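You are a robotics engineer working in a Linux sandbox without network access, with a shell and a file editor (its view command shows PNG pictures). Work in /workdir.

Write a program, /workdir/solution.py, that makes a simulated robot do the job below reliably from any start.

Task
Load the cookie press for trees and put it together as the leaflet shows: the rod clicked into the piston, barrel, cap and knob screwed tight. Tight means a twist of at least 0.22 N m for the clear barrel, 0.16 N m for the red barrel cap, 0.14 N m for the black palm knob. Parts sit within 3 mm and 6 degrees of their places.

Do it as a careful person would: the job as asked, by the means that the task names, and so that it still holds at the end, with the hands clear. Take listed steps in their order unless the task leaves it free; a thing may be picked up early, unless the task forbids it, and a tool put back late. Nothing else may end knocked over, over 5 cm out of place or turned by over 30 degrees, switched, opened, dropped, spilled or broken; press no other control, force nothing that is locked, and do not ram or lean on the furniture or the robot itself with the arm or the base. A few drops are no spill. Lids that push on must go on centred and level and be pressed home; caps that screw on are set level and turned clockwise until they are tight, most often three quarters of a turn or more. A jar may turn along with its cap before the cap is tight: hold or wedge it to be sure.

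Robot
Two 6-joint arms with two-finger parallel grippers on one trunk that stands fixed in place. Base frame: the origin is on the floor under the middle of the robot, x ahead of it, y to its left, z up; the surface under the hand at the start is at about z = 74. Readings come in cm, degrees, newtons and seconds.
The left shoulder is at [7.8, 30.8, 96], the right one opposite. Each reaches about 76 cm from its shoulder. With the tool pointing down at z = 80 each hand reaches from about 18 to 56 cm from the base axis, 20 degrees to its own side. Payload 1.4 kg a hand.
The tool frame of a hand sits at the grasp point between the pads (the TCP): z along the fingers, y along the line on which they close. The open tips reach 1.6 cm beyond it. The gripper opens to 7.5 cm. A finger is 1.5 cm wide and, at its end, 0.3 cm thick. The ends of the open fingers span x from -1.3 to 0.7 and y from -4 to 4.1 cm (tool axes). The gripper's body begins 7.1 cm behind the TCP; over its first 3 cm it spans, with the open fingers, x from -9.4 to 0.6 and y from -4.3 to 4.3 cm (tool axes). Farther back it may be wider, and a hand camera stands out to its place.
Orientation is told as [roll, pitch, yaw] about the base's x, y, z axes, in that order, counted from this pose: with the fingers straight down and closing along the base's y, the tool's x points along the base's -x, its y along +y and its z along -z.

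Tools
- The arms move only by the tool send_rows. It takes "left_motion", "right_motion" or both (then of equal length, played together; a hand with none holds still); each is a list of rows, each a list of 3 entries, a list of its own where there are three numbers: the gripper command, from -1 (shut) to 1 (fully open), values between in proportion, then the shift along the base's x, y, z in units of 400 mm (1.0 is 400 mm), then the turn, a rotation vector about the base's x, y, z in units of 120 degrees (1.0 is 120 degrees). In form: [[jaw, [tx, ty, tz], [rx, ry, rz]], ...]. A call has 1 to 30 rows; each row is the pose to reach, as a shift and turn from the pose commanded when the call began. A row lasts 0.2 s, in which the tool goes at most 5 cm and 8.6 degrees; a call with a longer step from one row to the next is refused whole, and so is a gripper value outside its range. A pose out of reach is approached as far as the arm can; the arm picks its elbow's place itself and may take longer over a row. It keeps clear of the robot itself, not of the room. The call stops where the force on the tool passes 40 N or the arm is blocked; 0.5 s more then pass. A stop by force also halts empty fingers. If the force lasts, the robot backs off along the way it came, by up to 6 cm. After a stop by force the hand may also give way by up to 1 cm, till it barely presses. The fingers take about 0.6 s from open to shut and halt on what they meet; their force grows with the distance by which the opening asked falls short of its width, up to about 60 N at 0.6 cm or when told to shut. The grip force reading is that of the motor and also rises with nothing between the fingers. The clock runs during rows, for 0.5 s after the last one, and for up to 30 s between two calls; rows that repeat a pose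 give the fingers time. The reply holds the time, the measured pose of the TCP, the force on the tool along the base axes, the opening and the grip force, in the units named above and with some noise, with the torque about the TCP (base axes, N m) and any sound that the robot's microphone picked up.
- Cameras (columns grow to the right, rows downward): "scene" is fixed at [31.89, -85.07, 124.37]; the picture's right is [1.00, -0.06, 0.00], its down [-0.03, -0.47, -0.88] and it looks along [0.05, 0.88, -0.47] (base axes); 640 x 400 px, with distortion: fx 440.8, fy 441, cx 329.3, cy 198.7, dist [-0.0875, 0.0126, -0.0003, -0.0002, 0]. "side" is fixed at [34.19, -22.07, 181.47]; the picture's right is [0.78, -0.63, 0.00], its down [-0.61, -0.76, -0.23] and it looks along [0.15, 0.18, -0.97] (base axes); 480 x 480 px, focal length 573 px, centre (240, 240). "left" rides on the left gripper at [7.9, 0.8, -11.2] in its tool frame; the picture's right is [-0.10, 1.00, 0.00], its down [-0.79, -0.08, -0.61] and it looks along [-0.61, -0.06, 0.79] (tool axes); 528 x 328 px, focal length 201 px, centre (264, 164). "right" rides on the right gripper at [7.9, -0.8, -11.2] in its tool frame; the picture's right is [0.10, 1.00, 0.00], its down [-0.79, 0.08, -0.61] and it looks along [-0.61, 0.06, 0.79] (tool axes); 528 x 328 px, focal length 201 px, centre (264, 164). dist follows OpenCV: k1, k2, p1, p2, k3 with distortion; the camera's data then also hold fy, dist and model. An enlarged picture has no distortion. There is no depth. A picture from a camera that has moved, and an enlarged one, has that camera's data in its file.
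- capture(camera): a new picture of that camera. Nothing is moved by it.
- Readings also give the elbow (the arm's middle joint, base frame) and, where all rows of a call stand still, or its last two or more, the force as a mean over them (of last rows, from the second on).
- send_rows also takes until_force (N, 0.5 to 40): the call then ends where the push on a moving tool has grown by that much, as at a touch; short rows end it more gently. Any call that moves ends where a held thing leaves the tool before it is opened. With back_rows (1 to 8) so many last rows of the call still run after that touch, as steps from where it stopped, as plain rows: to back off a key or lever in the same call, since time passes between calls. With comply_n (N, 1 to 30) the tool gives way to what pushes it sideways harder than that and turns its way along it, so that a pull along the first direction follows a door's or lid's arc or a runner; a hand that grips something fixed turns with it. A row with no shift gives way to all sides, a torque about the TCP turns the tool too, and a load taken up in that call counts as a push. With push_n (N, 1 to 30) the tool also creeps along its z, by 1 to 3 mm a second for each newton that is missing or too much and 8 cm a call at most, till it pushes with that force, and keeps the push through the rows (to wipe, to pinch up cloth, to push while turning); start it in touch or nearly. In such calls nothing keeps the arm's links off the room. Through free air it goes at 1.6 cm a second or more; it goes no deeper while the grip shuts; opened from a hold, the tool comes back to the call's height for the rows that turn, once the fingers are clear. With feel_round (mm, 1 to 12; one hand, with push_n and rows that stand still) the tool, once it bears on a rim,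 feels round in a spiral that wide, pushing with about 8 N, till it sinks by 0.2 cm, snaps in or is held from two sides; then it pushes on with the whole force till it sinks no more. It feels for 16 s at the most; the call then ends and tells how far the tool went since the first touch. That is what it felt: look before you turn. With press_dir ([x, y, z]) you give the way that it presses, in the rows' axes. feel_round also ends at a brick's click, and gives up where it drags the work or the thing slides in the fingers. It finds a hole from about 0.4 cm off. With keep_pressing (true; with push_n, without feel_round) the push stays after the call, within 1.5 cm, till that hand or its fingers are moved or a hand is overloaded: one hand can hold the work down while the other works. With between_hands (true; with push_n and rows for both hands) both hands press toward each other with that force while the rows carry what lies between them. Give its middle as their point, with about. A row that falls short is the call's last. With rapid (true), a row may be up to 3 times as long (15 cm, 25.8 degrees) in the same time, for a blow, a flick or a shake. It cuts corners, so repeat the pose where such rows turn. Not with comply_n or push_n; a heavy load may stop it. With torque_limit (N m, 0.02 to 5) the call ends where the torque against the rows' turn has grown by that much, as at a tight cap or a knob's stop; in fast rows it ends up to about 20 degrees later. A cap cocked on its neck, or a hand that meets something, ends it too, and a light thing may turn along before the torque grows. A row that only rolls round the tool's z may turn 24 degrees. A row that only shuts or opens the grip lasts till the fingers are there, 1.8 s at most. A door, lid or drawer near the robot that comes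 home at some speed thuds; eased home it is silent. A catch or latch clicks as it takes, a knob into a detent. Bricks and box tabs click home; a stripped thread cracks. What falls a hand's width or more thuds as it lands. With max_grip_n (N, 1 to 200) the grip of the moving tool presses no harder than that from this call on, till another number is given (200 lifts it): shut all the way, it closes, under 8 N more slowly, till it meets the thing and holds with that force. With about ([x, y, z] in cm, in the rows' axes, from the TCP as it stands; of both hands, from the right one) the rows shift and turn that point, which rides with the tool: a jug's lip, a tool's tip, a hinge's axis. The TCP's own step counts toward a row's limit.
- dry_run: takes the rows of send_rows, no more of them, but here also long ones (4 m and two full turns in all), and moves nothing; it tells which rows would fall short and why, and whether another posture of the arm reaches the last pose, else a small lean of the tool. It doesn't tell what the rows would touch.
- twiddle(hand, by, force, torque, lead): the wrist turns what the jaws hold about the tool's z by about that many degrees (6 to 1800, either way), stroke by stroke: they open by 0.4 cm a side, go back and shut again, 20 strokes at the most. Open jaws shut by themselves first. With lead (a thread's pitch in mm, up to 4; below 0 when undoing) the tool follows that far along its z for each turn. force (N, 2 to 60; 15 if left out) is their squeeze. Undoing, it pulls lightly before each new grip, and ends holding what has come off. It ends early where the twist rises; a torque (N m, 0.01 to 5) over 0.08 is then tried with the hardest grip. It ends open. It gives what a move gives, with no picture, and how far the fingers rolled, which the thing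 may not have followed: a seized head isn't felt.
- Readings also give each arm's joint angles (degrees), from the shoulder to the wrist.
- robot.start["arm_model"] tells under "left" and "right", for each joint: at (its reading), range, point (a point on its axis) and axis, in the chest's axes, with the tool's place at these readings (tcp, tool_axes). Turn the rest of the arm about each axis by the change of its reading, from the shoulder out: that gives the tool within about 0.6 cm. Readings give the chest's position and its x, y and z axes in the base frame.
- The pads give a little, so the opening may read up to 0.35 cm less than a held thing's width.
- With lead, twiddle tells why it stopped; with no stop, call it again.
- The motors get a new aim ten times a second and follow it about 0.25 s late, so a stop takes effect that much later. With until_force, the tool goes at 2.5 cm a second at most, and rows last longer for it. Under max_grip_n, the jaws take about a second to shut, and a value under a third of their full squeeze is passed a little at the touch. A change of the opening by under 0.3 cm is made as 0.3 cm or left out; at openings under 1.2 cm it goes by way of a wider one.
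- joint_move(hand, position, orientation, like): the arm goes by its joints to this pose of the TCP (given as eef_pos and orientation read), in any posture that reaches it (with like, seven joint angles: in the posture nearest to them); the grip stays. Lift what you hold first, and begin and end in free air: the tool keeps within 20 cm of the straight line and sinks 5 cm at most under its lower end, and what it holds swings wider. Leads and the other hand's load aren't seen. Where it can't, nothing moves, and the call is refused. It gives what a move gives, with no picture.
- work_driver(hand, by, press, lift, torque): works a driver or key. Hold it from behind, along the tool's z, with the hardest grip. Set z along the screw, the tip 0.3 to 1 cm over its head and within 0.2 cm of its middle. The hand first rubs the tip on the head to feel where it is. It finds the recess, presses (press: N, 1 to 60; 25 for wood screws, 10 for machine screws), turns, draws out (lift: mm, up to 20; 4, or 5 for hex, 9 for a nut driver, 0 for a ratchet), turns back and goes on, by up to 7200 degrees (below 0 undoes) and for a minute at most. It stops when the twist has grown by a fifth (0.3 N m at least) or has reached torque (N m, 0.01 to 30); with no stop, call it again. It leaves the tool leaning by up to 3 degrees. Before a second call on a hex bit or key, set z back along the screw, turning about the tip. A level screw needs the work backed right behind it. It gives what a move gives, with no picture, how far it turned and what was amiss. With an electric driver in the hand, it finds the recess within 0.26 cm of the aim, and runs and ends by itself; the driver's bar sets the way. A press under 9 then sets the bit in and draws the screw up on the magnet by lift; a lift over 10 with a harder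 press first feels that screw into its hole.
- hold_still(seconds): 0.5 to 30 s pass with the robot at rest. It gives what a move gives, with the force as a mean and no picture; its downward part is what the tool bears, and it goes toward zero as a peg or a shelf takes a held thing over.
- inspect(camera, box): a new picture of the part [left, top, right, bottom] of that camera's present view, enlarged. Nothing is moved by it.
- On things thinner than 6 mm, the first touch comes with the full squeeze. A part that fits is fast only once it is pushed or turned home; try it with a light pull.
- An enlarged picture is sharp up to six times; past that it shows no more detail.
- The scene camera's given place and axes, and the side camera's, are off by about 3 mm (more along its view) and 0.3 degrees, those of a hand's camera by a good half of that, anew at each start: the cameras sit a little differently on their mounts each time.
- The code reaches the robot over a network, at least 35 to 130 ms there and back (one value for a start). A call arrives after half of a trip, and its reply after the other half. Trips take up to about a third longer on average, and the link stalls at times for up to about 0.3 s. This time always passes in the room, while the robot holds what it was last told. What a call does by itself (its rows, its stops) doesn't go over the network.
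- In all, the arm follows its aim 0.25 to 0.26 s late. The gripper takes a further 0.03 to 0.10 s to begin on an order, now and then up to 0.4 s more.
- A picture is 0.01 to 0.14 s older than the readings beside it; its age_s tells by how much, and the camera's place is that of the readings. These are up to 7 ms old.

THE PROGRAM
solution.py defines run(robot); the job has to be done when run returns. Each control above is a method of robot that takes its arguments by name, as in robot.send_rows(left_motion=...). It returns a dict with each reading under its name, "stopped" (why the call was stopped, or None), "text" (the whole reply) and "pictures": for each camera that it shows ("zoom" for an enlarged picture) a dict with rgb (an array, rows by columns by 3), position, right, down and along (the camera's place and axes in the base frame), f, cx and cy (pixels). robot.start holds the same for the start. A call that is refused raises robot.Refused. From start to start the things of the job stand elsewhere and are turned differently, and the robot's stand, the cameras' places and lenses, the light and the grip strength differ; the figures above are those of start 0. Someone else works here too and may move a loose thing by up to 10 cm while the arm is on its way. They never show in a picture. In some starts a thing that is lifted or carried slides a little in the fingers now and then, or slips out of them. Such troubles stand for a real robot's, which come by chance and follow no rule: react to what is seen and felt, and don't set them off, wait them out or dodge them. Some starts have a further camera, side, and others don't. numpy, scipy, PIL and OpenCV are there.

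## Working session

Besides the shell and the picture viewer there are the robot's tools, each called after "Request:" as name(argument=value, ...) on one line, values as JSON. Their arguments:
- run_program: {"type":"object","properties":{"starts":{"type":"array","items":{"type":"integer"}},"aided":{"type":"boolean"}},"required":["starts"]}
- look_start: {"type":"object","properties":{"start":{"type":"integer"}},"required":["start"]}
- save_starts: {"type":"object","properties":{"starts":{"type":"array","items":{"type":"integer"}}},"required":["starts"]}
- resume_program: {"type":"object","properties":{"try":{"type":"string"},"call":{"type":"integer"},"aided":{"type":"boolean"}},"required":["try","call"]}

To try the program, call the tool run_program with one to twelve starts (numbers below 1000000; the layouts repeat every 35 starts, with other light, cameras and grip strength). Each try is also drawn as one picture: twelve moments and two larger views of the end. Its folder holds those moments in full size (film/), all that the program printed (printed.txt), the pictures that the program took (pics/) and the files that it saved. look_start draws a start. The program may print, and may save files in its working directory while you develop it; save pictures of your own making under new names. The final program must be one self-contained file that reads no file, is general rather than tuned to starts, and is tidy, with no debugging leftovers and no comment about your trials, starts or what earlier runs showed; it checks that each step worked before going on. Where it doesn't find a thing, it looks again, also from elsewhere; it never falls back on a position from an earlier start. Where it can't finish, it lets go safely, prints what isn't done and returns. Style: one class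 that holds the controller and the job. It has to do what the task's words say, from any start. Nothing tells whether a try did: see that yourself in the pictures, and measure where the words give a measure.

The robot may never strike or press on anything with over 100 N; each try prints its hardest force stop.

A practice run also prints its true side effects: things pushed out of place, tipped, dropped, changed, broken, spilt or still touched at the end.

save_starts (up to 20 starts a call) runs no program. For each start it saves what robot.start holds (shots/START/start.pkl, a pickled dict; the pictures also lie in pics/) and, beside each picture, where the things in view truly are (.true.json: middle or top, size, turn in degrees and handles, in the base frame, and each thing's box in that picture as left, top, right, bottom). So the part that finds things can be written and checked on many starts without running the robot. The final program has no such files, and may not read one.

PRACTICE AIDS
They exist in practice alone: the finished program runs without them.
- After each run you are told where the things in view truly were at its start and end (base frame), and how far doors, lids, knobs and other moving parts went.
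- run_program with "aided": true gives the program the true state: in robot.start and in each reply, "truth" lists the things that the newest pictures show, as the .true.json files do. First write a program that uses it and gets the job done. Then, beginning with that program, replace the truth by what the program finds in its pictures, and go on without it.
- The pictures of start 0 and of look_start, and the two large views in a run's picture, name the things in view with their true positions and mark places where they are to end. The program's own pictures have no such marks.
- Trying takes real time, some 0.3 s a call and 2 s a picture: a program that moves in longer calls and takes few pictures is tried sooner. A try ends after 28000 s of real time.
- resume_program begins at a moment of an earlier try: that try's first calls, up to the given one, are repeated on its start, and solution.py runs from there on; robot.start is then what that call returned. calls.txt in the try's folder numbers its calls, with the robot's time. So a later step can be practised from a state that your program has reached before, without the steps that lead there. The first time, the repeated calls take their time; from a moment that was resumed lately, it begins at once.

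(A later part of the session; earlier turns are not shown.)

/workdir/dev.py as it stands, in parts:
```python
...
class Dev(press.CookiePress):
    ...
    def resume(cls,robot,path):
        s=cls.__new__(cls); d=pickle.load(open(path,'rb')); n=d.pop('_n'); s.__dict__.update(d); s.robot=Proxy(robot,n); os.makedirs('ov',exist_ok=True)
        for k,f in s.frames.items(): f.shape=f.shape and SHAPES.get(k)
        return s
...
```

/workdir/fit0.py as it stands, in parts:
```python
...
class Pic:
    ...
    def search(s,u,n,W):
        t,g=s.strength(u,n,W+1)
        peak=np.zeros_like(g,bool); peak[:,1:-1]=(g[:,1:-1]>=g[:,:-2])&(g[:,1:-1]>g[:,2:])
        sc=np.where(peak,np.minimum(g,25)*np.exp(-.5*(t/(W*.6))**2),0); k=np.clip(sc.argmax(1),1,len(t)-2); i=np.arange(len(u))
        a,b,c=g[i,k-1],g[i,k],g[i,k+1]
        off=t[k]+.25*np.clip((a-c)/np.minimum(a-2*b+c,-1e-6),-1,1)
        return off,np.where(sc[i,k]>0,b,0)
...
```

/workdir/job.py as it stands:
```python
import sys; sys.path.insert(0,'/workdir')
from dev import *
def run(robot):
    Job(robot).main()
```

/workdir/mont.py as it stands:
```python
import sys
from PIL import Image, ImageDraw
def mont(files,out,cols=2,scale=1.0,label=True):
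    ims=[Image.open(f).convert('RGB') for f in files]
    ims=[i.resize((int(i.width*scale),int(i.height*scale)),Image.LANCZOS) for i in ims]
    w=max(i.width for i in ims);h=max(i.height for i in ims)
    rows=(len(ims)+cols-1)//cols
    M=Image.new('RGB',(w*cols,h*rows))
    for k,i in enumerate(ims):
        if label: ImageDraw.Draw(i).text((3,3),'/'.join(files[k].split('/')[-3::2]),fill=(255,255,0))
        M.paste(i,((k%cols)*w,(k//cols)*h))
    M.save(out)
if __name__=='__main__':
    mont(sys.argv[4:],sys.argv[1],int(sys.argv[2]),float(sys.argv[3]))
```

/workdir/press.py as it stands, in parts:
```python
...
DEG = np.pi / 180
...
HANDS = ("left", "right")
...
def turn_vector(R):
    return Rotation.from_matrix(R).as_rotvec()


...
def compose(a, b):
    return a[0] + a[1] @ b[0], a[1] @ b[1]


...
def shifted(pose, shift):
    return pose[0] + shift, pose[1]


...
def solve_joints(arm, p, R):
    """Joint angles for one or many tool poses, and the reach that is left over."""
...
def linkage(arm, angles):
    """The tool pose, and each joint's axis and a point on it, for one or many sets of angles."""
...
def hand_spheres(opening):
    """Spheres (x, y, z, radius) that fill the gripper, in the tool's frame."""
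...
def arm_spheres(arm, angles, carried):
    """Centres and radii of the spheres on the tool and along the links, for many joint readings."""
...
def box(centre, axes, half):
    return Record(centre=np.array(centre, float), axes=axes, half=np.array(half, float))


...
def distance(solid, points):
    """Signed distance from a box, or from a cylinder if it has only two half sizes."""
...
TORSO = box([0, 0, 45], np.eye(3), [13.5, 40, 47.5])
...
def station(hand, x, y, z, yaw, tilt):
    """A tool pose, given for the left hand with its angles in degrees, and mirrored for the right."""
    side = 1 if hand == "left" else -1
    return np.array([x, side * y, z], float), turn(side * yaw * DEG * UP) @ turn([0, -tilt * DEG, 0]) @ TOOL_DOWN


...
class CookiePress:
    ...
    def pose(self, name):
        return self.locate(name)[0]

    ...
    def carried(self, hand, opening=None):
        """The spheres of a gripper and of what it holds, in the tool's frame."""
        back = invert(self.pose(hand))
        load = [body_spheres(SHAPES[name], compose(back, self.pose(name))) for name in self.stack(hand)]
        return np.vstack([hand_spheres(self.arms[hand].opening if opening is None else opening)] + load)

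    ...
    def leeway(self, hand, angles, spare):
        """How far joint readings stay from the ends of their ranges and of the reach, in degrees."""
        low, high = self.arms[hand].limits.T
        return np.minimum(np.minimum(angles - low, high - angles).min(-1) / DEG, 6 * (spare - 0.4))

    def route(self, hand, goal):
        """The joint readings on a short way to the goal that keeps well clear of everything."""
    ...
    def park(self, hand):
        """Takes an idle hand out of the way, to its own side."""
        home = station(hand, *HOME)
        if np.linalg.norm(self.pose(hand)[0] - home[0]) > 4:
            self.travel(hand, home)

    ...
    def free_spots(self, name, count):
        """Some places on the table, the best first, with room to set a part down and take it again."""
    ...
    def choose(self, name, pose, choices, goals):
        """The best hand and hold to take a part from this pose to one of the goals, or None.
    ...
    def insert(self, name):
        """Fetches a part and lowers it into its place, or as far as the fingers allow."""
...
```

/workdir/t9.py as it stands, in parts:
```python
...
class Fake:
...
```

```bash
cd /workdir && for s in 032_start9 032_start16; do echo "== $s"; awk '/^STEP 7/{f=1} f' runs/$s/log.txt | grep -E "^STEP|TIGHTEN|  @[0-9]+ [a-z]+ +(piston|rod|dough|collar) " | sed -e 's/ sup .* true / /' -e 's/ [0-9.]*s$//' | awk '{k=$3 $NF; if ($1 ~ /@/) {if (last[$3]!=$NF) print; last[$3]=$NF} else print}' | head -30; done
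```

```text
== 032_start9
STEP 7 screw the cap tight t425 wall 13
  @342 scene collar [52.3, -22.9, 75.2] tilt 0 yaw 105.0
  @342 scene piston [35.8, 2.6, 84.2] tilt 0 yaw 67.0
  @342 scene rod [35.8, 2.6, 89.4] tilt 0 yaw -52.0
  @342 scene dough [36.1, 2.6, 79.3] tilt 0 yaw -45.0
TIGHTEN cap
TIGHTENED cap True
  @560 right rod [35.7, 1.2, 89.4] tilt 0 yaw -99.0
STEP 8 slide the collar on t724 wall 23
  @565 scene dough [35.8, 1.1, 79.3] tilt 0 yaw -92.0
  @579 right collar [36.1, 1.2, 98.5] tilt 1 yaw 144.0
STEP 9 screw the knob tight t762 wall 24
  @599 scene piston [35.7, 1.2, 84.2] tilt 0 yaw 20.0
  @640 left  rod [35.7, 1.2, 89.4] tilt 0 yaw -98.0
TIGHTEN knob
TIGHTENED knob True
STEP 10 clear the hands t1062 wall 38
== 032_start16
STEP 7 screw the cap tight t439 wall 14
  @398 scene collar [32.1, -46.3, 75.2] tilt 0 yaw -155.0
  @398 scene rod [29.5, 0.7, 89.4] tilt 0 yaw -51.0
  @398 scene piston [29.5, 0.7, 84.2] tilt 0 yaw 64.0
  @398 scene dough [29.6, 0.7, 79.3] tilt 0 yaw -175.0
TIGHTEN cap
TIGHTENED cap True
  @526 left  rod [28.6, -0.7, 89.4] tilt 0 yaw -146.0
STEP 8 slide the collar on t633 wall 20
  @530 scene dough [28.7, -0.8, 79.3] tilt 0 yaw 91.0
  @530 scene piston [28.6, -0.7, 84.2] tilt 0 yaw -31.0
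  @545 right collar [28.8, -0.8, 98.7] tilt 0 yaw -70.0
  @552 right collar [28.5, -0.9, 96.7] tilt 1 yaw -77.0
STEP 9 screw the knob tight t670 wall 21
TIGHTEN knob
TIGHTENED knob True
  @743 right collar [28.6, -1.0, 87.6] tilt 0 yaw -79.0
STEP 10 clear the hands t942 wall 33
```

```bash
cd /workdir
cat > t11.py <<'E'
from t9 import *
s=Dev.resume(Fake(24),'/workdir/runs/032_start24/ck_1.pkl')
site=(s.free_spots('ring',1)[0],np.eye(3))
plan=s.choose('ring',s.pose('ring'),FITS['ring'].good,[(site,3,[])])
g=shifted(compose(plan.pose,plan.grip),5*UP); path=s.route('left',g); arm=s.arms['left']
P=linkage(arm,path).p; c,r=arm_spheres(arm,path,s.carried('left'))
for k in range(len(path)-14,len(path),2):
    d=distance(TORSO,c[k])-r; j=d.argmin(); print(P[k],d[j].round(2),j,len(r),c[k,j],r[j])
E
python t11.py; grep -h "would meet" runs/0[23]*/log.txt | cut -c1-120 | awk '{print $4, $0}' | sed -e 's/d\[.*\]  *p/ p/' | sort -u -k5,9 | head
```

```text
[27.95 38.21 86.64] 7.16 122 133 [21.76 40.11 91.97] 1.1
[27.64 38.03 85.4 ] 6.74 120 133 [21.31 40.65 90.53] 1.1
[27.28 37.8  84.22] 6.1 116 133 [20.37 42.15 88.74] 1.1
[26.87 37.54 83.12] 5.19 114 133 [19.32 42.38 87.24] 1.1
[26.42 37.23 82.08] 4.06 112 133 [18.06 42.42 85.77] 1.1
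[25.93 36.88 81.12] 2.74 110 133 [16.63 42.23 84.34] 1.1
[25.41 36.48 80.24] 1.25 108 133 [15.04 41.77 82.99] 1.1
l #30 t40 send l n19 j1.00  p [26.5, 37.33, 83.25] F [0.9, 2.7, -0.3] T [-0.02, 0.0, -0.04] w 7.5 
l #78 t87 send l n2 j-1.00  p [22.98, -10.77, 78.69] F [-1.8, 3.1, 11.3] T [0.17, -0.29, 0.12] w 4.95
l #80 t89 send l n2 j-1.00  p [22.99, -10.78, 78.69] F [-2.7, 2.8, 11.1] T [0.18, -0.26, 0.12] w 4.95
l #78 t90 send l n2 j-1.00  p [23.14, -10.22, 78.68] F [-1.2, 2.4, 9.9] T [0.24, -0.28, 0.12] w 4.97 
l #79 t90 send l n2 j-1.00  p [23.15, -10.22, 78.67] F [-1.6, 4.5, 11.5] T [0.23, -0.26, 0.13] w 4.97
l #80 t91 send l n2 j-1.00  p [23.18, -10.22, 78.68] F [-2.1, 2.4, 12.0] T [0.24, -0.27, 0.11] w 4.97
l #86 t95 send l n2 j-1.00  p [23.2, -10.24, 78.69] F [-2.2, 3.1, 10.0] T [0.24, -0.27, 0.07] w 4.97 
l #91 t100 send l n2 j-1.00  p [23.22, -10.28, 78.67] F [-2.1, 4.8, 11.7] T [0.26, -0.3, 0.11] w 4.97
l #92 t100 send l n2 j-1.00  p [23.23, -10.29, 78.67] F [-3.4, 4.0, 12.6] T [0.24, -0.3, 0.08] w 4.97
l #89 t94 send l n2 j-1.00  p [23.26, -11.53, 78.6] F [-2.2, 6.2, 15.3] T [0.15, -0.35, 0.1] w 4.95 g
```

```bash
cd /workdir && cat > solution.py <<'E'
import sys; sys.path.insert(0,'/workdir')
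from dev import *
def run(robot):
    s=Dev(robot); rng=np.random.default_rng(1); out=[]
    for h in HANDS: s.park(h)
    n=0
    while n<260:
        hand=HANDS[n%2]; arm=s.arms[hand]
        y,z=rng.uniform(-15,50),rng.uniform(76,98); yaw=rng.uniform(-180,180); tilt=rng.choice([0,15,30,42,-20,60,-65])
        xs=np.arange(36,11,-1.0); poses=[station(hand,x,y,z,yaw,tilt) for x in xs]
        A,sp=solve_joints(arm,np.array([p for p,_ in poses]),np.array([R for _,R in poses]))
        lw=s.leeway(hand,A,sp)
        if lw[:12].min()<3: continue
        k=np.argmax(lw<1) if (lw<1).any() else len(xs); poses=poses[:k]
        c=linkage(arm,np.linspace(arm.angles,A[0],6)[1:-1]); allp=list(zip(c.p,c.R))+poses
        st=arm.read
        rows=[[1.0,((p-st[0])/40).tolist(),(turn_vector(R@st[1].T)/(120*DEG)).tolist()] for p,R in allp]
        try: r=robot.dry_run(**{hand+'_motion':rows})
        except robot.Refused as e: print('ref',str(e)[:80]); n+=1; continue
        out.append((hand,A[:k],r['text'],(y,z,yaw,tilt))); n+=1
    pickle.dump((out,s.arms),open('probe.pkl','wb'))
    print(out[0][2][:600]); print(out[5][2][:600])
E
```

```text
(no output)
```

Request:
run_program(starts=[24])

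```text
start 24: the program ran to its end; ended at 39 s after 262 calls; force stops 0; side effects: none; picture: runs/033_start24/film.png
truly, at the start (base frame, cm): foot ring middle [31.8, -9.8, 75.3], turned 78.0 degrees; green tree disc middle [29.0, 25.5, 76.3], turned -90.0 degrees; dough log middle [51.9, 1.7, 77.8], turned -115.0 degrees; white piston middle [30.4, 7.7, 75.1], turned -3.0 degrees; orange stop collar middle [19.5, -22.2, 75.2], turned -90.0 degrees; clear barrel middle [22.3, -4.1, 76.6], turned -109.0 degrees; steel rod middle [45.0, -17.0, 80.1], turned -90.0 degrees; red barrel cap middle [31.6, -24.1, 75.0], turned -51.0 degrees; black palm knob middle [44.4, 4.0, 75.4], turned -169.0 degrees; yellow star disc middle [29.0, 34.5, 76.3], turned -90.0 degrees; white coaster middle [44.0, 30.0, 74.3], turned -90.0 degrees; pink heart disc middle [29.0, 17.5, 76.3], turned -90.0 degrees; leaflet middle [73.6, -6.2, 87.3], turned -88.0 degrees
truly, at the end (base frame, cm): foot ring middle [31.8, -9.8, 75.3], turned 78.0 degrees; green tree disc middle [29.0, 25.5, 76.3], turned -90.0 degrees; dough log middle [51.9, 1.7, 77.8], turned -115.0 degrees; white piston middle [30.4, 7.7, 75.1], turned -3.0 degrees; orange stop collar middle [19.5, -22.2, 75.2], turned -90.0 degrees; clear barrel middle [22.3, -4.1, 76.6], turned -109.0 degrees; steel rod middle [45.0, -17.0, 80.1], turned -90.0 degrees; red barrel cap middle [31.6, -24.1, 75.0], turned -51.0 degrees; black palm knob middle [44.4, 4.0, 75.4], turned -169.0 degrees; yellow star disc middle [29.0, 34.5, 76.3], turned -90.0 degrees; pink heart disc middle [29.0, 17.5, 76.3], turned -90.0 degrees; white coaster middle [44.0, 30.0, 74.3], turned -90.0 degrees
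left hand would fall short: row 21, 22, 23, 24, 25, 26, 27, 28, 29 (row 21: the arm would meet the robot's body; short by 0.6 cm and 0.0 degrees; no clear posture reaches the last pose from here)
right hand would fall short: row 16, 17, 18, 19, 20, 21, 22, 23, 24 (row 16: the arm would meet the robot's body; short by 0.4 cm and 0.0 degrees; no clear posture reaches the last pose from here)
```

```bash
cd /workdir && cp job.py solution.py && cat > t11.py <<'E'
from dev import *
import collections
out,arms=pickle.load(open('runs/033_start24/probe.pkl','rb'))
why=collections.Counter(); B=[]; F=[]
for hand,A,text,par in out:
    m=re.search(r'\(row (\d+): ([^;]*);',text); why[m[2] if m else text[:40]]+=1
    arm=arms[hand]; arm.error=np.zeros(24)
    c,r=arm_spheres(arm,A,hand_spheres(7.5))
    k=int(m[1])-5 if m else len(A)
    if m and 'body' in m[2] and k>0: B.append((c[k],r,par,hand))
    if k>0: F.append((c[k-1],r,par))
print(why,len(B),len(F))
def gap(b,c,r): return (distance(b,c)-r).min()
for c,r,par,hand in B[:60:2]:
    d=distance(TORSO,c)-r; j=d.argmin(); print(hand[0],np.round(par),'gap %.1f'%d[j],j,c[j],r[j])
from scipy.optimize import differential_evolution as de
def mk(v): return box([0,0,(v[2]+v[3])/2],np.eye(3),[v[0],v[1],(v[2]-v[3])/2])
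def cost(v):
    b=mk(v); return sum(max(gap(b,c,r)+.5,0) for c,r,*_ in B)+.5*sum(max(-gap(b,c,r),0) for c,r,_ in F)
res=de(cost,[(10,22),(35,50),(85,105),(60,88)],maxiter=25,popsize=8,seed=0); print(res.x,res.fun); b=mk(res.x)
print(np.sort([gap(b,c,r) for c,r,*_ in B]).round(1)); print(np.sort([gap(b,c,r) for c,r,*_ in F]).round(1)[:80])
E
python t11.py
```

```text
Counter({"the arm would meet the robot's body": 180, 'every row is in reach': 80}) 180 260
l [   5.   86. -132.   30.] gap -0.0 81 [14.45  5.56 92.36] 0.9560606060606062
r [26. 93. 41.  0.] gap -0.6 43 [ 13.04 -28.16  91.64] 0.17159090909090913
r [12. 78. 48. 15.] gap -1.8 38 [13.51 -4.17 87.91] 1.8
r [   1.   82. -154.  -65.] gap 0.1 33 [16.9   7.66 85.69] 3.3
r [ -8.  80. -78.  15.] gap 2.4 122 [16.99  7.62 86.85] 1.1
r [ -10.   87. -103.   15.] gap -0.1 96 [14.21 13.35 93.16] 1.1
l [ 18.  76.  -2. -20.] gap -3.3 38 [11.81 17.12 90.97] 1.8
r [ 34.  77. -19.  30.] gap 1.3 39 [ 16.65 -38.24  82.78] 1.8
r [24. 95. 84.  0.] gap 0.8 41 [ 12.15 -25.23  93.5 ] 0.17159090909090913
r [ 37.  91. 124. -65.] gap 2.6 109 [ 16.68 -41.86  85.91] 1.1
r [ -6.  85. -58.  30.] gap -2.3 39 [12.96 -4.9  90.71] 1.8
r [15. 78. 47. 42.] gap 2.1 38 [17.37 -4.89 81.21] 1.8
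r [21. 88. -0. 30.] gap -1.7 78 [ 12.57 -16.22  90.92] 0.8121212121212122
l [ 1. 87.  8. 30.] gap -1.4 106 [13.19  5.33 91.4 ] 1.1
l [ 14.  90. -43.  42.] gap -1.2 38 [ 8.56 23.06 93.1 ] 1.8
l [  38.   98. -109.  -65.] gap -1.6 93 [12.79 31.74 92.05] 1.1
l [ -12.   78. -104.   60.] gap 1.7 93 [ 16.33 -11.16  87.79] 1.1
r [  -8.   85. -131.   15.] gap -2.0 94 [12.6   9.42 91.37] 1.1
l [  6.  92. -65.  60.] gap -4.1 38 [ 5.84 19.56 90.22] 1.8
l [ 12.  87. -10.  15.] gap 0.4 123 [14.86  6.97 93.05] 1.1
r [ 32.  79. -62. -20.] gap 3.1 106 [ 17.66 -28.27  83.44] 1.1
r [ 36.  87. -99. -20.] gap -0.9 108 [ 13.68 -26.98  90.28] 1.1
r [ -10.   78. -148.   15.] gap 2.0 92 [16.64  9.72 84.52] 1.1
r [42. 84.  1. 42.] gap -1.8 18 [ 12.94 -39.48  91.01] 1.3
r [36. 84. 15. 42.] gap 0.2 38 [ 15.47 -33.05  87.1 ] 1.8
l [  18.   77. -143.  -20.] gap 2.4 0 [17.17 14.52 81.82] 1.3
r [17. 78.  5.  0.] gap -3.8 38 [  8.06 -17.38  90.45] 1.8
r [   9.   82. -140.   15.] gap -0.9 92 [13.66 -8.25 88.54] 1.1
r [  9.  82.  79. -65.] gap 2.5 107 [ 17.12 -14.06  84.11] 1.1
r [ 24.  90. -24.  42.] gap -1.0 38 [ 12.8  -31.06  93.27] 1.8
[16.38 42.79 89.29 77.34] 180.6512907652053
[-3.7 -3.7 -3.5 -3.2 -3.  -2.9 -2.9 -2.8 -2.8 -2.7 -2.7 -2.6 -2.5 -2.4 -2.3 -2.3 -2.3 -2.2 -2.2 -2.1 -2.1 -2.1 -2.1 -2.1 -2.  -2.  -1.9 -1.8 -1.8 -1.8 -1.7 -1.7 -1.7
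 -1.7 -1.7 -1.7 -1.7 -1.7 -1.6 -1.6 -1.6 -1.6 -1.6 -1.5 -1.5 -1.5 -1.5 -1.5 -1.5 -1.4 -1.4 -1.4 -1.4 -1.4 -1.4 -1.4 -1.3 -1.3 -1.3 -1.2 -1.2 -1.2 -1.2 -1.2 -1.2 -1.2
 -1.2 -1.1 -1.1 -1.1 -1.1 -1.1 -1.1 -1.1 -1.1 -1.  -1.  -1.  -1.  -1.  -1.  -1.  -1.  -1.  -1.  -1.  -1.  -1.  -0.9 -0.9 -0.9 -0.9 -0.9 -0.8 -0.8 -0.8 -0.8 -0.8 -0.8
 -0.8 -0.8 -0.8 -0.7 -0.7 -0.7 -0.7 -0.7 -0.6 -0.6 -0.6 -0.6 -0.6 -0.6 -0.6 -0.5 -0.5 -0.5 -0.5 -0.5 -0.5 -0.5 -0.5 -0.5 -0.5 -0.5 -0.5 -0.4 -0.4 -0.4 -0.4 -0.3 -0.3
 -0.3 -0.2 -0.2 -0.2 -0.2 -0.2 -0.2 -0.1 -0.1 -0.1 -0.1 -0.  -0.   0.   0.   0.1  0.1  0.1  0.1  0.2  0.3  0.3  0.4  0.4  0.9  1.   1.1  1.2  1.7  1.8  1.9  2.2  2.2
  2.4  2.7  2.8  3.   3.3  3.8  4.   4.5  5.8  6.   6.2  6.2  6.2  6.5  7.6]
[-3.5 -3.3 -3.2 -3.  -2.9 -2.8 -2.8 -2.7 -2.7 -2.7 -2.6 -2.6 -2.5 -2.3 -2.3 -2.2 -2.2 -2.1 -2.1 -2.  -2.  -2.  -1.9 -1.8 -1.8 -1.8 -1.7 -1.7 -1.7 -1.7 -1.7 -1.7 -1.6
 -1.6 -1.6 -1.6 -1.5 -1.5 -1.5 -1.5 -1.4 -1.4 -1.4 -1.4 -1.4 -1.3 -1.3 -1.3 -1.3 -1.2 -1.2 -1.1 -1.1 -1.1 -1.  -1.  -1.  -1.  -1.  -0.9 -0.9 -0.9 -0.9 -0.9 -0.9 -0.9
 -0.8 -0.8 -0.8 -0.8 -0.8 -0.8 -0.8 -0.8 -0.7 -0.7 -0.7 -0.7 -0.7 -0.7]
```

```bash
cd /workdir && cat >> t11.py <<'E'
print('---')
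b=mk([14.8,41,89,78])
for c,r,par,hand in B:
    d=distance(b,c)-r; j=d.argmin()
    if d[j]>2.2:
        e=np.hypot(c[:,0],c[:,1])-r; k=e.argmin(); f=np.hypot(c[:-9,0]-6,abs(c[:-9,1])-30)-r[:-9]; m=f.argmin()
        print(hand[0],np.round(par),'gap %.1f'%d[j],j,c[j],'| mast',e[k].round(1),k,c[k],'| foot',f[m].round(1),m,c[m])
E
sed -i 's/^for c,r,par,hand in B\[:60:2\]:/for c,r,par,hand in B[:0]:/; s/^res=de.*//; s/^print(np.sort.*//' t11.py; python t11.py; python mont.py v/a.png 2 1 runs/032_start24/pics/003_scene.png shots/3/pics/000_scene.png
```

```text
Counter({"the arm would meet the robot's body": 180, 'every row is in reach': 80}) 180 260
---
r [26. 93. 41.  0.] gap 2.5 41 [ 13.8  -28.81  91.64] | mast 19.7 39 [  9.77 -19.12 105.39] | foot 6.1 107 [ 13.14 -29.47  98.09]
l [ 35.  93.  93. -20.] gap 2.7 40 [11.09 35.07 91.88] | mast 21.8 124 [  3.69  25.86 121.53] | foot 6.4 42 [11.14 34.13 92.22]
l [24. 94. 47. 30.] gap 3.0 42 [14.32 27.24 92.21] | mast 14.1 38 [ 8.12 13.7  99.93] | foot 5.9 122 [11.47 25.56 99.56]
r [24. 95. 84.  0.] gap 4.3 41 [ 12.15 -25.23  93.5 ] | mast 19.3 38 [ 14.22 -15.58 107.25] | foot 4.6 99 [ 11.73 -29.81  99.95]
r [ 30.  94. -51.  30.] gap 3.6 42 [ 14.11 -27.27  92.81] | mast 21.0 124 [ -9.8  -23.31 114.18] | foot 4.3 19 [ 11.61 -30.27 101.81]
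r [ 20.  96.  84. -20.] gap 4.8 41 [ 13.09 -20.36  94.01] | mast 20.6 38 [ 15.77 -15.96 110.13] | foot 6.0 111 [ 13.12 -29.51  99.16]
l [  23.   94. -102.   42.] gap 3.3 43 [13.04 22.96 92.48] | mast 22.8 93 [ 11.66  20.87 103.25] | foot 6.3 123 [13.07 27.68 99.01]
r [ 24.  90. -24.  42.] gap 2.5 38 [ 12.8  -31.06  93.27] | mast 26.3 127 [  4.26 -30.33 112.41] | foot 4.4 39 [ 12.15 -29.6   93.27]
l [ 27.  97. 110. -20.] gap 6.1 40 [15.32 26.01 95.29] | mast 19.0 124 [ -4.57  22.81 117.87] | foot 5.4 114 [ 12.12  32.25 101.22]
r [ 41.  79. 130. -20.] gap 2.7 115 [ 17.85 -43.27  83.63] | mast 30.8 131 [  8.91 -33.96 106.16] | foot 16.5 103 [ 19.56 -41.24  83.  ]
r [  34.   92. -113.  -20.] gap 2.3 48 [ 16.6  -34.01  90.97] | mast 25.4 128 [ 12.73 -26.82 114.08] | foot 6.3 92 [ 12.75 -26.87  93.35]
l [23. 96.  1. 42.] gap 7.9 38 [ 9.17 22.24 98.72] | mast 22.3 38 [ 9.17 22.24 98.72] | foot 5.1 39 [ 9.14 23.84 98.72]
r [ 47.  80. -66. -20.] gap 2.2 104 [ 17.84 -42.29  84.46] | mast 28.4 131 [  9.22 -31.38 106.46] | foot 14.7 92 [ 20.44 -36.4   82.12]
l [ 21.  93. -77.  15.] gap 2.2 43 [ 8.15 20.44 91.37] | mast 15.0 93 [ 8.84 13.45 99.91] | foot 1.7 38 [  8.53  32.49 102.49]
r [ 39.  97. 117.  15.] gap 6.3 43 [  8.56 -36.87  95.43] | mast 13.5 124 [ -2.53 -17.66 116.21] | foot 4.8 123 [  8.26 -35.41 103.35]
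r [21. 94. 55. 15.] gap 3.0 43 [ 10.7  -23.54  92.15] | mast 12.0 39 [  7.97 -11.27 103.27] | foot 5.5 101 [ 11.37 -26.16  99.51]
l [33. 97. 67.  0.] gap 6.5 40 [11.56 34.74 95.7 ] | mast 19.4 124 [ -4.39  23.34 118.17] | foot 5.2 39 [ 10.85  24.89 109.45]
r [44. 95. 53. 42.] gap 7.5 38 [ 12.34 -32.68  98.33] | mast 17.7 124 [ -7.47 -20.69 114.97] | foot 5.1 38 [ 12.34 -32.68  98.33]
l [ 27.  97. 123. -20.] gap 7.2 40 [18.74 24.91 95.25] | mast 20.4 124 [ -6.19  23.92 117.29] | foot 5.9 108 [ 12.41  32.92 100.01]
r [ 46.  79. 139. -65.] gap 2.4 69 [ 15.76 -43.92  80.24] | mast 37.0 131 [  6.46 -40.83 101.78] | foot 16.0 107 [ 13.27 -45.48  81.12]
l [34. 95. 38. 30.] gap 4.8 42 [17.81 36.83 93.02] | mast 24.4 38 [  9.54  24.44 100.74] | foot 3.2 39 [  8.56  25.7  100.74]
r [35. 91. 13. 30.] gap 6.5 38 [ 13.33 -32.82  97.31] | mast 23.4 124 [ -5.   -27.21 118.79] | foot 6.0 39 [ 13.69 -31.27  97.31]
```

View /workdir/v/a.png

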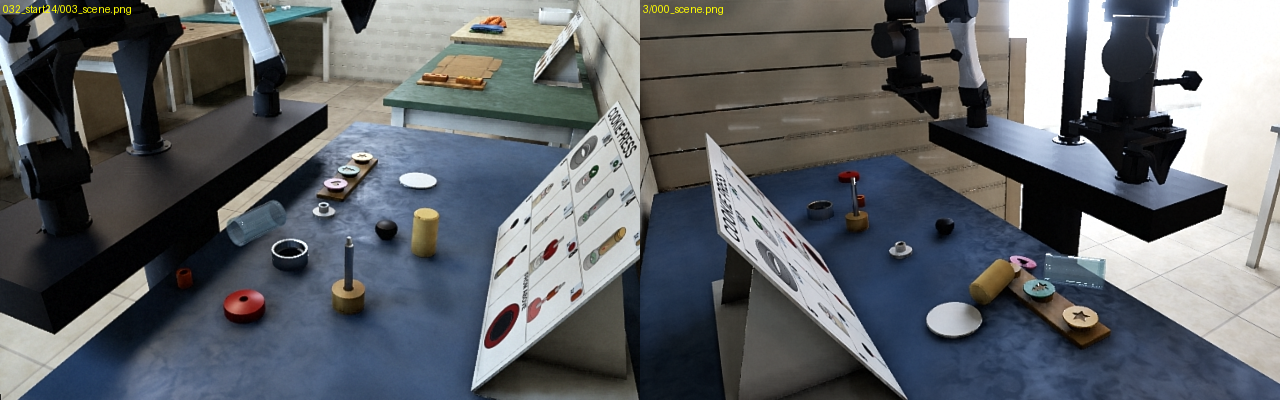

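```bash
cd /workdir; wc -l src/*.py; cat src/p7_job.py
```

```text
  365 src/p1_head.py
  274 src/p2_fit.py
  161 src/p3_space.py
  316 src/p4_core.py
   88 src/p5a_route.py
  141 src/p5b_find.py
  207 src/p6_grasp.py
  403 src/p7_job.py
 1955 total

    # ---- fitting parts together

    def on_axis(self, guide, height):
        p, R = self.pose(guide)
        return p + height * R[:, 2]

    def height(self, name, guide):
        """How high a part's foot is along its guide."""
        p, R = self.pose(guide)
        return (self.pose(name)[0] - p) @ R[:, 2]

    def lowest_foot(self, hand, fit):
        """How low the held part can go before the fingers meet the rim."""
        if fit.rim is None:
            return fit.seat
        p, R = self.frames[self.arms[hand].held].pose
        spheres = hand_spheres(fit.width + 0.8)
        return max(fit.seat, fit.rim + 0.15 - ((spheres[:, :3] - p) @ R[:, 2] - spheres[:, 3]).min())

    def check_fit(self, hand, guide):
        """Measures the held part and its guide; the clear barrel needs a second point of view."""
        self.check_load(hand)
        self.check(hand, guide)
        for name in ("barrel", "ring") if self.arms[hand].held == "barrel" else ():
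            self.look("scene", name)

    def line_up(self, hand, fit):
        """Holds the part just above its entry, in line with its guide."""
        for rise, tolerance in ((0.9, 0.25), (0.5, 0.15), (0.45, 0.08)):
            height = max(fit.entry, self.lowest_foot(hand, fit) - 0.2) + rise
            self.settle(hand, self.holding(hand, self.on_axis(fit.guide, height)), tolerance)
            if tolerance > 0.1:
                self.check_fit(hand, fit.guide)

    def sink(self, hand, fit, depth):
        """Lowers the held part along its guide to this height. False if it catches on the way."""
        arm = self.arms[hand]
        for _ in range(25):
            height = self.height(arm.held, fit.guide)
            if height < depth + (0.25 if arm.force[2] > 4 else 0.12):
                return True
            if arm.force[2] > 4 and not self.wiggle(hand, fit, max(height - 0.35, depth + 0.25)):
                return self.height(arm.held, fit.guide) < depth + 0.4
            goal = max(depth, self.height(arm.held, fit.guide) - 1.5)
            self.glide(hand, self.holding(hand, self.on_axis(fit.guide, goal)), 0.5)
        return False

    def wiggle(self, hand, fit, depth):
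        """Feels round in a spiral under a light push. True if the part has dropped to this height."""
        arm = self.arms[hand]
        self.relax(hand)
        start, share = self.pose(hand), np.linspace(0, 1, 40)
        self.push(hand, 4)
        for inner, outer in ((0, 0.3), (0.3, 0.5), (0.5, 0.7)):
            offsets = np.interp(share, [0, 0.1, 0.9, 1], [0, inner, outer, 0])[:, None] * heading(14 * share)
            path = joint_readings(arm, start[0] + offsets, np.tile(start[1], (len(share), 1, 1)))[0]
            self.follow(hand, pressing(arm, path, -4 * UP), 0.3)
            if self.height(arm.held, fit.guide) < depth:
                break
        dropped = self.height(arm.held, fit.guide) < depth
        self.relax(hand)
        return dropped

    def insert(self, name):
        """Fetches a part and lowers it into its place, or as far as the fingers allow."""
        fit = FITS[name]
        self.scan("scene")
        self.find("ring")
        depth = fit.seat if fit.rim is None else max(fit.seat, fit.rim - SHAPES[name].height + 1)
        goal = ((self.on_axis(fit.guide, depth), np.eye(3)), fit.entry + 2.5 - depth,
                [part for part in self.stack("ring") if part != "rod"])
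        hand = self.fetch(name, goal)
        self.bring(hand, *goal)
        self.check(hand, fit.guide)
        self.look("scene", name)
        for _ in range(3):
            self.line_up(hand, fit)
            depth = self.lowest_foot(hand, fit)
            if depth > fit.entry:
                self.settle(hand, self.holding(hand, self.on_axis(fit.guide, depth)), 0.075, 0.3)
            if depth > fit.entry or self.sink(hand, fit, depth):
                return hand
            self.glide(hand, self.holding(hand, self.on_axis(fit.guide, fit.entry + 1.5)), 1)
        raise Trouble(f"the {name} does not go in")

    def join(self, name, base, height, play):
        """From now on a part sits on the base, at this height and within so much play."""
        self.add(name, base, (height * UP, np.eye(3)), [play, play, 0.1, play / 6, play / 6, 0])

    def drop_in(self, name, play):
        """Puts in a part that needs no force, and sees that it has come to rest at its seat."""
        fit = FITS[name]
        self.find("ring")
        self.find(name)
        if self.root(name) == name and self.seated(name, fit.guide, fit.seat):
            self.join(name, fit.guide, fit.seat, play)
        if self.root(name) != "ring":
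            hand = self.insert(name)
            self.let_go(hand, 0.8)
            self.join(name, fit.guide, fit.seat, play)
            self.loosen(name, [0, 0, 0.25, 0.04, 0.04, 0])
            self.retreat(hand)
            self.check(hand, fit.guide)
        self.confirm_seat(name, fit.guide, fit.seat)

    def seated(self, name, base, seat):
        (p, R), axis = self.pose(name), self.pose(base)[1][:, 2]
        return (abs(self.height(name, base) - seat) < 0.3 and angle_between(R[:, 2], axis) < 5 * DEG
                and np.linalg.norm(p - self.on_axis(base, seat)) < 0.6)

    def confirm_seat(self, name, base, seat):
        if not any([self.look(camera, name) for camera in CAMERAS]) or not self.seated(name, base, seat):
            self.lose(name)
            raise Trouble(f"the {name} does not sit in its place")

    def click_rod(self):
        """Pushes the rod home from above; held at a slant, it is stood in the socket and taken anew."""
        if self.root("rod") == "ring":
            return self.confirm_seat("rod", "piston", FITS["rod"].seat)
        hand = self.insert("rod")
        if self.pose(hand)[1][2, 2] > -np.cos(38 * DEG):
            self.let_go(hand, 2)
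            self.retreat(hand)
            self.check(hand, "rod")
            hand = self.insert("rod")
        clicked = False
        for force in (13, 17, 21, 24):
            pushing = self.push(hand, force)
            clicked = "snap" in str(self.reading.get("heard"))
            if clicked or not pushing:
                break
        self.relax(hand)
        if not clicked:
            raise Trouble("the rod does not click into the piston")
        self.let_go(hand, 2)
        self.join("rod", "piston", FITS["rod"].seat, 0.02)
        self.loosen("piston", [0.06, 0.06, 0.02, 0.005, 0.005, 0])
        self.retreat(hand)
        self.check(hand, "rod", "barrel")

    # ---- screwing

    def wind(self, hand, name, angle, push, pace=3.0):
        """Turns the hand about a part's axis, pressing down meanwhile. False if it is stopped."""
        arm, centre, start = self.arms[hand], self.pose(name)[0], self.pose(hand)
        p, R = spun((centre, np.eye(3)), shifted(start, -centre),
                    np.linspace(0, angle, 2 + int(abs(angle) / (4 * DEG))))
        path = pressing(arm, joint_readings(arm, p, R)[0], -push * UP)
        return self.follow(hand, np.vstack([np.linspace(arm.aim, path[0], 6), path]), pace)

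    def facing(self, hand, name):
        """A frame at an upright part's foot, from which the spins of this hand are counted."""
        p = self.pose(name)[0]
        out = p - self.arms[hand].foot
        return p, turn(np.arctan2(out[1], out[0]) * UP)

    def spin(self, hand, name):
        across = self.pose(hand)[1][:, 1] @ self.facing(hand, name)[1]
        return np.arctan2(-across[0], across[1])

    def grips(self, hand, name, spins, rise=0.0):
        """The tool's poses for screwing a part at these spins."""
        return spun(shifted(self.facing(hand, name), rise * UP), THREADS[name].grip, spins)

    def grip(self, hand, name, spin, rise=0.0):
        return tuple(part[0] for part in self.grips(hand, name, [spin], rise))

    def headroom(self, name):
        """How far a hand that screws a part has to rise to be clear of the stack."""
        top = max(self.on_axis(part, SHAPES[part].height)[2] for part in self.stack(name))
        return top + TIP + 1.5 - compose(self.pose(name), THREADS[name].grip)[0][2]

    def turning_plans(self, hand, name):
        """Ways for this hand to screw a part: its arc of spins, the door through which it comes
        and goes, and how the other hand steadies the base meanwhile."""
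        screw, arm, helper = THREADS[name], self.arms[hand], other_hand(hand)
        free, doors = (self.merits(hand, self.facing(hand, name), screw.grip, FULL_OPENING, rise,
                                   self.stack(name)) for rise in (0, self.headroom(name)))
        options = [] if screw.steadying else [(0, np.inf, None)]
        turning = arm_spheres(arm, joint_readings(arm, *self.grips(hand, name, SPINS))[0],
                              hand_spheres(FITS[name].width + 2))
        pose, opening = self.facing(helper, screw.base), min(FITS[screw.base].width + 3, FULL_OPENING)
        for hold in screw.steadying:
            merit = np.minimum(*(self.merits(helper, pose, invert(shifted(hold, back * UP)), opening, 0,
                                             self.stack(name)) for back in (0, 5)))
            angles = joint_readings(self.arms[helper], *spun(pose, invert(hold), SPINS))[0]
            for k in np.flatnonzero(merit > -np.inf):
                spheres = arm_spheres(self.arms[helper], angles[k:k + 1], hand_spheres(opening))
                options.append((merit[k], gaps_to(spheres, *turning), (hold, SPINS[k], opening)))
        for merit, gaps, steadying in options:
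            plan = widest_arc((free > -np.inf) & (gaps > 1), doors)
            if plan:
                plan.merit = merit + 1.5 * plan.merit + self.in_grip(hand, name, plan.arc)
                plan.hand, plan.steadying = hand, steadying
                yield plan

    def in_grip(self, hand, name, arc):
        """Whether the hand is round the part already, as it has to be for screwing."""
        spin, (p, R) = self.spin(hand, name), self.pose(hand)
        goal = self.grip(hand, name, spin)
        return (arc[0] - 4 * DEG < spin < arc[1] + 4 * DEG and np.linalg.norm(p - goal[0]) < 2
                and angle_between(R[:, 2], goal[1][:, 2]) < 8 * DEG)

    def come_round(self, hand, name, door):
        """Brings the open hand down round a part that is to be screwed."""
        self.set_jaw(hand, FITS[name].width + 2)
        self.travel(hand, self.grip(hand, name, door, self.headroom(name) + 0.5))
        self.check(hand, name)
        self.settle(hand, self.grip(hand, name, door, self.headroom(name) - 0.5), 0.3)
        self.glide(hand, self.grip(hand, name, door, 0.8))

    def swivel(self, hand, name, spin):
        """Lets go of a part that is being screwed on, and turns the open hand round it to this spin."""
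        arm = self.arms[hand]
        self.let_go(hand, FITS[name].width + 2 - arm.opening)
        self.loosen(self.root(name), [0.3, 0.3, 0.02, 0, 0, 0])
        self.check(hand, name)
        path = joint_readings(arm, *self.grips(hand, name, np.linspace(self.spin(hand, name), spin, 40)))[0]
        if not self.follow(hand, np.vstack([arm.angles, path]), 3):
            raise Trouble(f"the {hand} hand can't turn round the {name}")

    def regrip(self, hand, name, spin):
        self.swivel(hand, name, spin)
        self.check(hand, name, THREADS[name].base)
        self.settle(hand, self.grip(hand, name, spin), 0.15)
        self.clasp(hand, FITS[name].width, 60)

    def steady(self, helper, name, hold, spin, opening):
        """The helping hand comes in from the side and grips the part."""
        def goal(back):
            p, R = self.facing(helper, name)
            return compose((p, R @ turn(spin * UP)), invert(shifted(hold, back * UP)))

        self.set_jaw(helper, opening)
        self.travel(helper, goal(5))
        self.check(helper, *self.stack(name))
        self.glide(helper, goal(2.5))
        self.check(helper, *self.stack(name))
        self.glide(helper, goal(0), 1)
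        self.settle(helper, goal(0), 0.1)
        self.clasp(helper, FITS[name].width, 60)

    def tighten(self, hand, name, arc):
        """Turns a part on in short steps till what is under it slips: the steadied base in the
        other hand's fingers, or the stack on the table under a hard push. True if it is tight."""
        screw, arm, twists, tight = THREADS[name], self.arms[hand], [], 0
        pushing = all(self.push(hand, push) for push in screw.pushes)
        while pushing and self.spin(hand, name) - arc[0] > 10 * DEG and len(twists) < 9 and tight < 2:
            pushing = (self.wind(hand, name, -12 * DEG, screw.pushes[-1], 1.0)
                       and arm.force[2] > screw.pushes[-1] - 12)
            twists.append(arm.torque[2])
            tight += len(twists) > 2 and np.median(twists[-3:]) > screw.twist
        return tight > 0

    def mind_ends(self):
        """The barrel's ends look alike, but only the lower one takes the ring's thread."""
        if self.height("barrel", "ring") < THREADS["barrel"].seat + 0.25:
            frame = self.frames["barrel"]
            if frame.parent == "ring":
                self.attach("barrel", None)
            frame.pose = upended(SHAPES["barrel"], frame.pose)
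            self.loosen("barrel", [0.05] * 3 + [0] * 3)
            self.loosen("ring", [0.6, 0.6, 0, 0, 0, 0])
            self.barrel_top = -UP
            raise Trouble("the barrel is the wrong way up")

    def set_on_thread(self, name):
        screw, hand = THREADS[name], self.insert(name)
        self.push(hand, 6)
        if name == "barrel":
            self.relax(hand)
            self.check_fit(hand, "ring")
            self.mind_ends()
        self.let_go(hand, 2)
        self.join(name, screw.base, screw.seat + screw.pitch * screw.turns, 0.05)
        self.loosen(name, [0, 0, 0.2, 0, 0, 0])
        self.turns_left[name] = screw.turns

    def screw_down(self, hand, name, arc):
        """Turns a part stroke by stroke until it is tight."""
        screw, shares = THREADS[name], [0.5, 0.9, 0.1] * 2
        while shares:
            left = self.turns_left[name] * 2 * np.pi
            stroke = min(np.ptp(arc), left if left > 0.3 else 100 * DEG)
            first = arc[0] + stroke + shares[0] * (np.ptp(arc) - stroke)
            self.regrip(hand, name, first)
            if name == "barrel" and self.turns_left[name] > screw.turns - 0.7:
                self.mind_ends()
            if left <= 0.3 and self.tighten(hand, name, arc):
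                return
            if left <= 0.3 or not self.wind(hand, name, -stroke, min(screw.pushes[0], 10)):
                shares.pop(0)
            self.turns_left[name] = max(left - max(first - self.spin(hand, name), 0.1), 0) / 2 / np.pi
            p, R = self.frames[name].pose
            fall = (left / 2 / np.pi - self.turns_left[name]) * screw.pitch
            self.frames[name].pose = p - fall * UP, R
            self.loosen(name, [0, 0, 0.1, 0, 0, 0])
        raise Trouble(f"the {name} does not get tight")

    def screw_on(self, name):
        """Sets a part on its thread, screws it tight and sees that it has come down to its seat."""
        screw = THREADS[name]
        self.find("ring")
        if self.root(name) == "ring" and missed([self.look(camera, name) for camera in CAMERAS]):
            self.lose(name)
        if self.root(name) != "ring":
            self.set_on_thread(name)
        plan = best(plan for hand in HANDS for plan in self.turning_plans(hand, name))
        if not plan:
            raise Trouble(f"no hand has room to turn the {name}")
        hand, helper = plan.hand, other_hand(plan.hand)
        self.retreat(helper)
        self.park(helper)
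        if plan.steadying:
            self.retreat(hand)
            self.park(hand)
            self.steady(helper, screw.base, *plan.steadying)
        if not self.in_grip(hand, name, plan.arc):
            self.retreat(hand)
            self.come_round(hand, name, plan.door)
        self.screw_down(hand, name, plan.arc)
        self.swivel(hand, name, plan.door)
        self.retreat(hand)
        if plan.steadying:
            self.let_go(helper, 2.5)
            self.retreat(helper)
        self.loosen("ring", [0.5, 0.5, 0, 0, 0, 0])
        self.check(hand, *self.stack(name)[::-1])
        self.confirm_seat(name, screw.base, screw.seat)

    # ---- the job

    def survey(self):
        for camera in self.vantages(LOOKOUTS[:2]):
            self.scan(camera)
        self.find("leaflet")

    def place_ring(self):
        """Stands the foot ring where both hands can work on it."""
        self.find("ring")
        spots = self.free_spots("ring", 1)
        if not spots:
            raise Trouble("there is no room to work on the table")
        if self.root("ring") in HANDS or np.linalg.norm(self.pose("ring")[0] - spots[0]) > 1.5:
            site = spots[0], np.eye(3)
            self.set_down(self.fetch("ring", (site, 3, [])), site)

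    def recover(self):
        """Gets the hands clear after a step has gone wrong."""
        for hand, arm in self.arms.items():
            self.relax(hand)
        for hand, arm in self.arms.items():
            if not arm.held:
                self.let_go(hand, 2.5)
                self.retreat(hand)
        for hand, arm in self.arms.items():
            if arm.held:
                self.retreat(hand)

    def attempt(self, title, step, *arguments):
        """Tries a step a few times. True once it has worked."""
        for count in range(8):
            try:
                if count:
                    self.recover()
                step(*arguments)
                return True
            except (Trouble, self.robot.Refused, ValueError, LookupError, cv2.error) as trouble:
                print(f"Trouble with '{title}': {trouble}")
        return False

    def steps(self):
        return [("look over the table", self.survey),
                ("stand the foot ring up", self.place_ring),
                ("lay the tree disc into the ring", self.drop_in, "disc", 0.05),
                ("screw the barrel tight", self.screw_on, "barrel"),
                ("load the dough", self.drop_in, "dough", 0.15),
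                ("put the piston in", self.drop_in, "piston", 0.07),
                ("click the rod into the piston", self.click_rod),
                ("screw the cap tight", self.screw_on, "cap"),
                ("slide the collar on", self.drop_in, "collar", 0.03),
                ("screw the knob tight", self.screw_on, "knob")]

    def work(self):
        left = self.steps()
        while left and self.attempt(*left[0]):
            left.pop(0)
        self.attempt("clear the hands", self.stand_back)
        print("Not done: " + "; ".join(step[0] for step in left) if left else "The cookie press is ready.")

    def stand_back(self):
        """Puts down whatever is still held and takes both hands away from the work."""
        self.recover()
        for hand, arm in self.arms.items():
            if arm.held:
                for spot in self.free_spots(arm.held, 1):
                    self.set_down(hand, (spot, np.eye(3)))
            self.park(hand)


def run(robot):
    CookiePress(robot).work()
```

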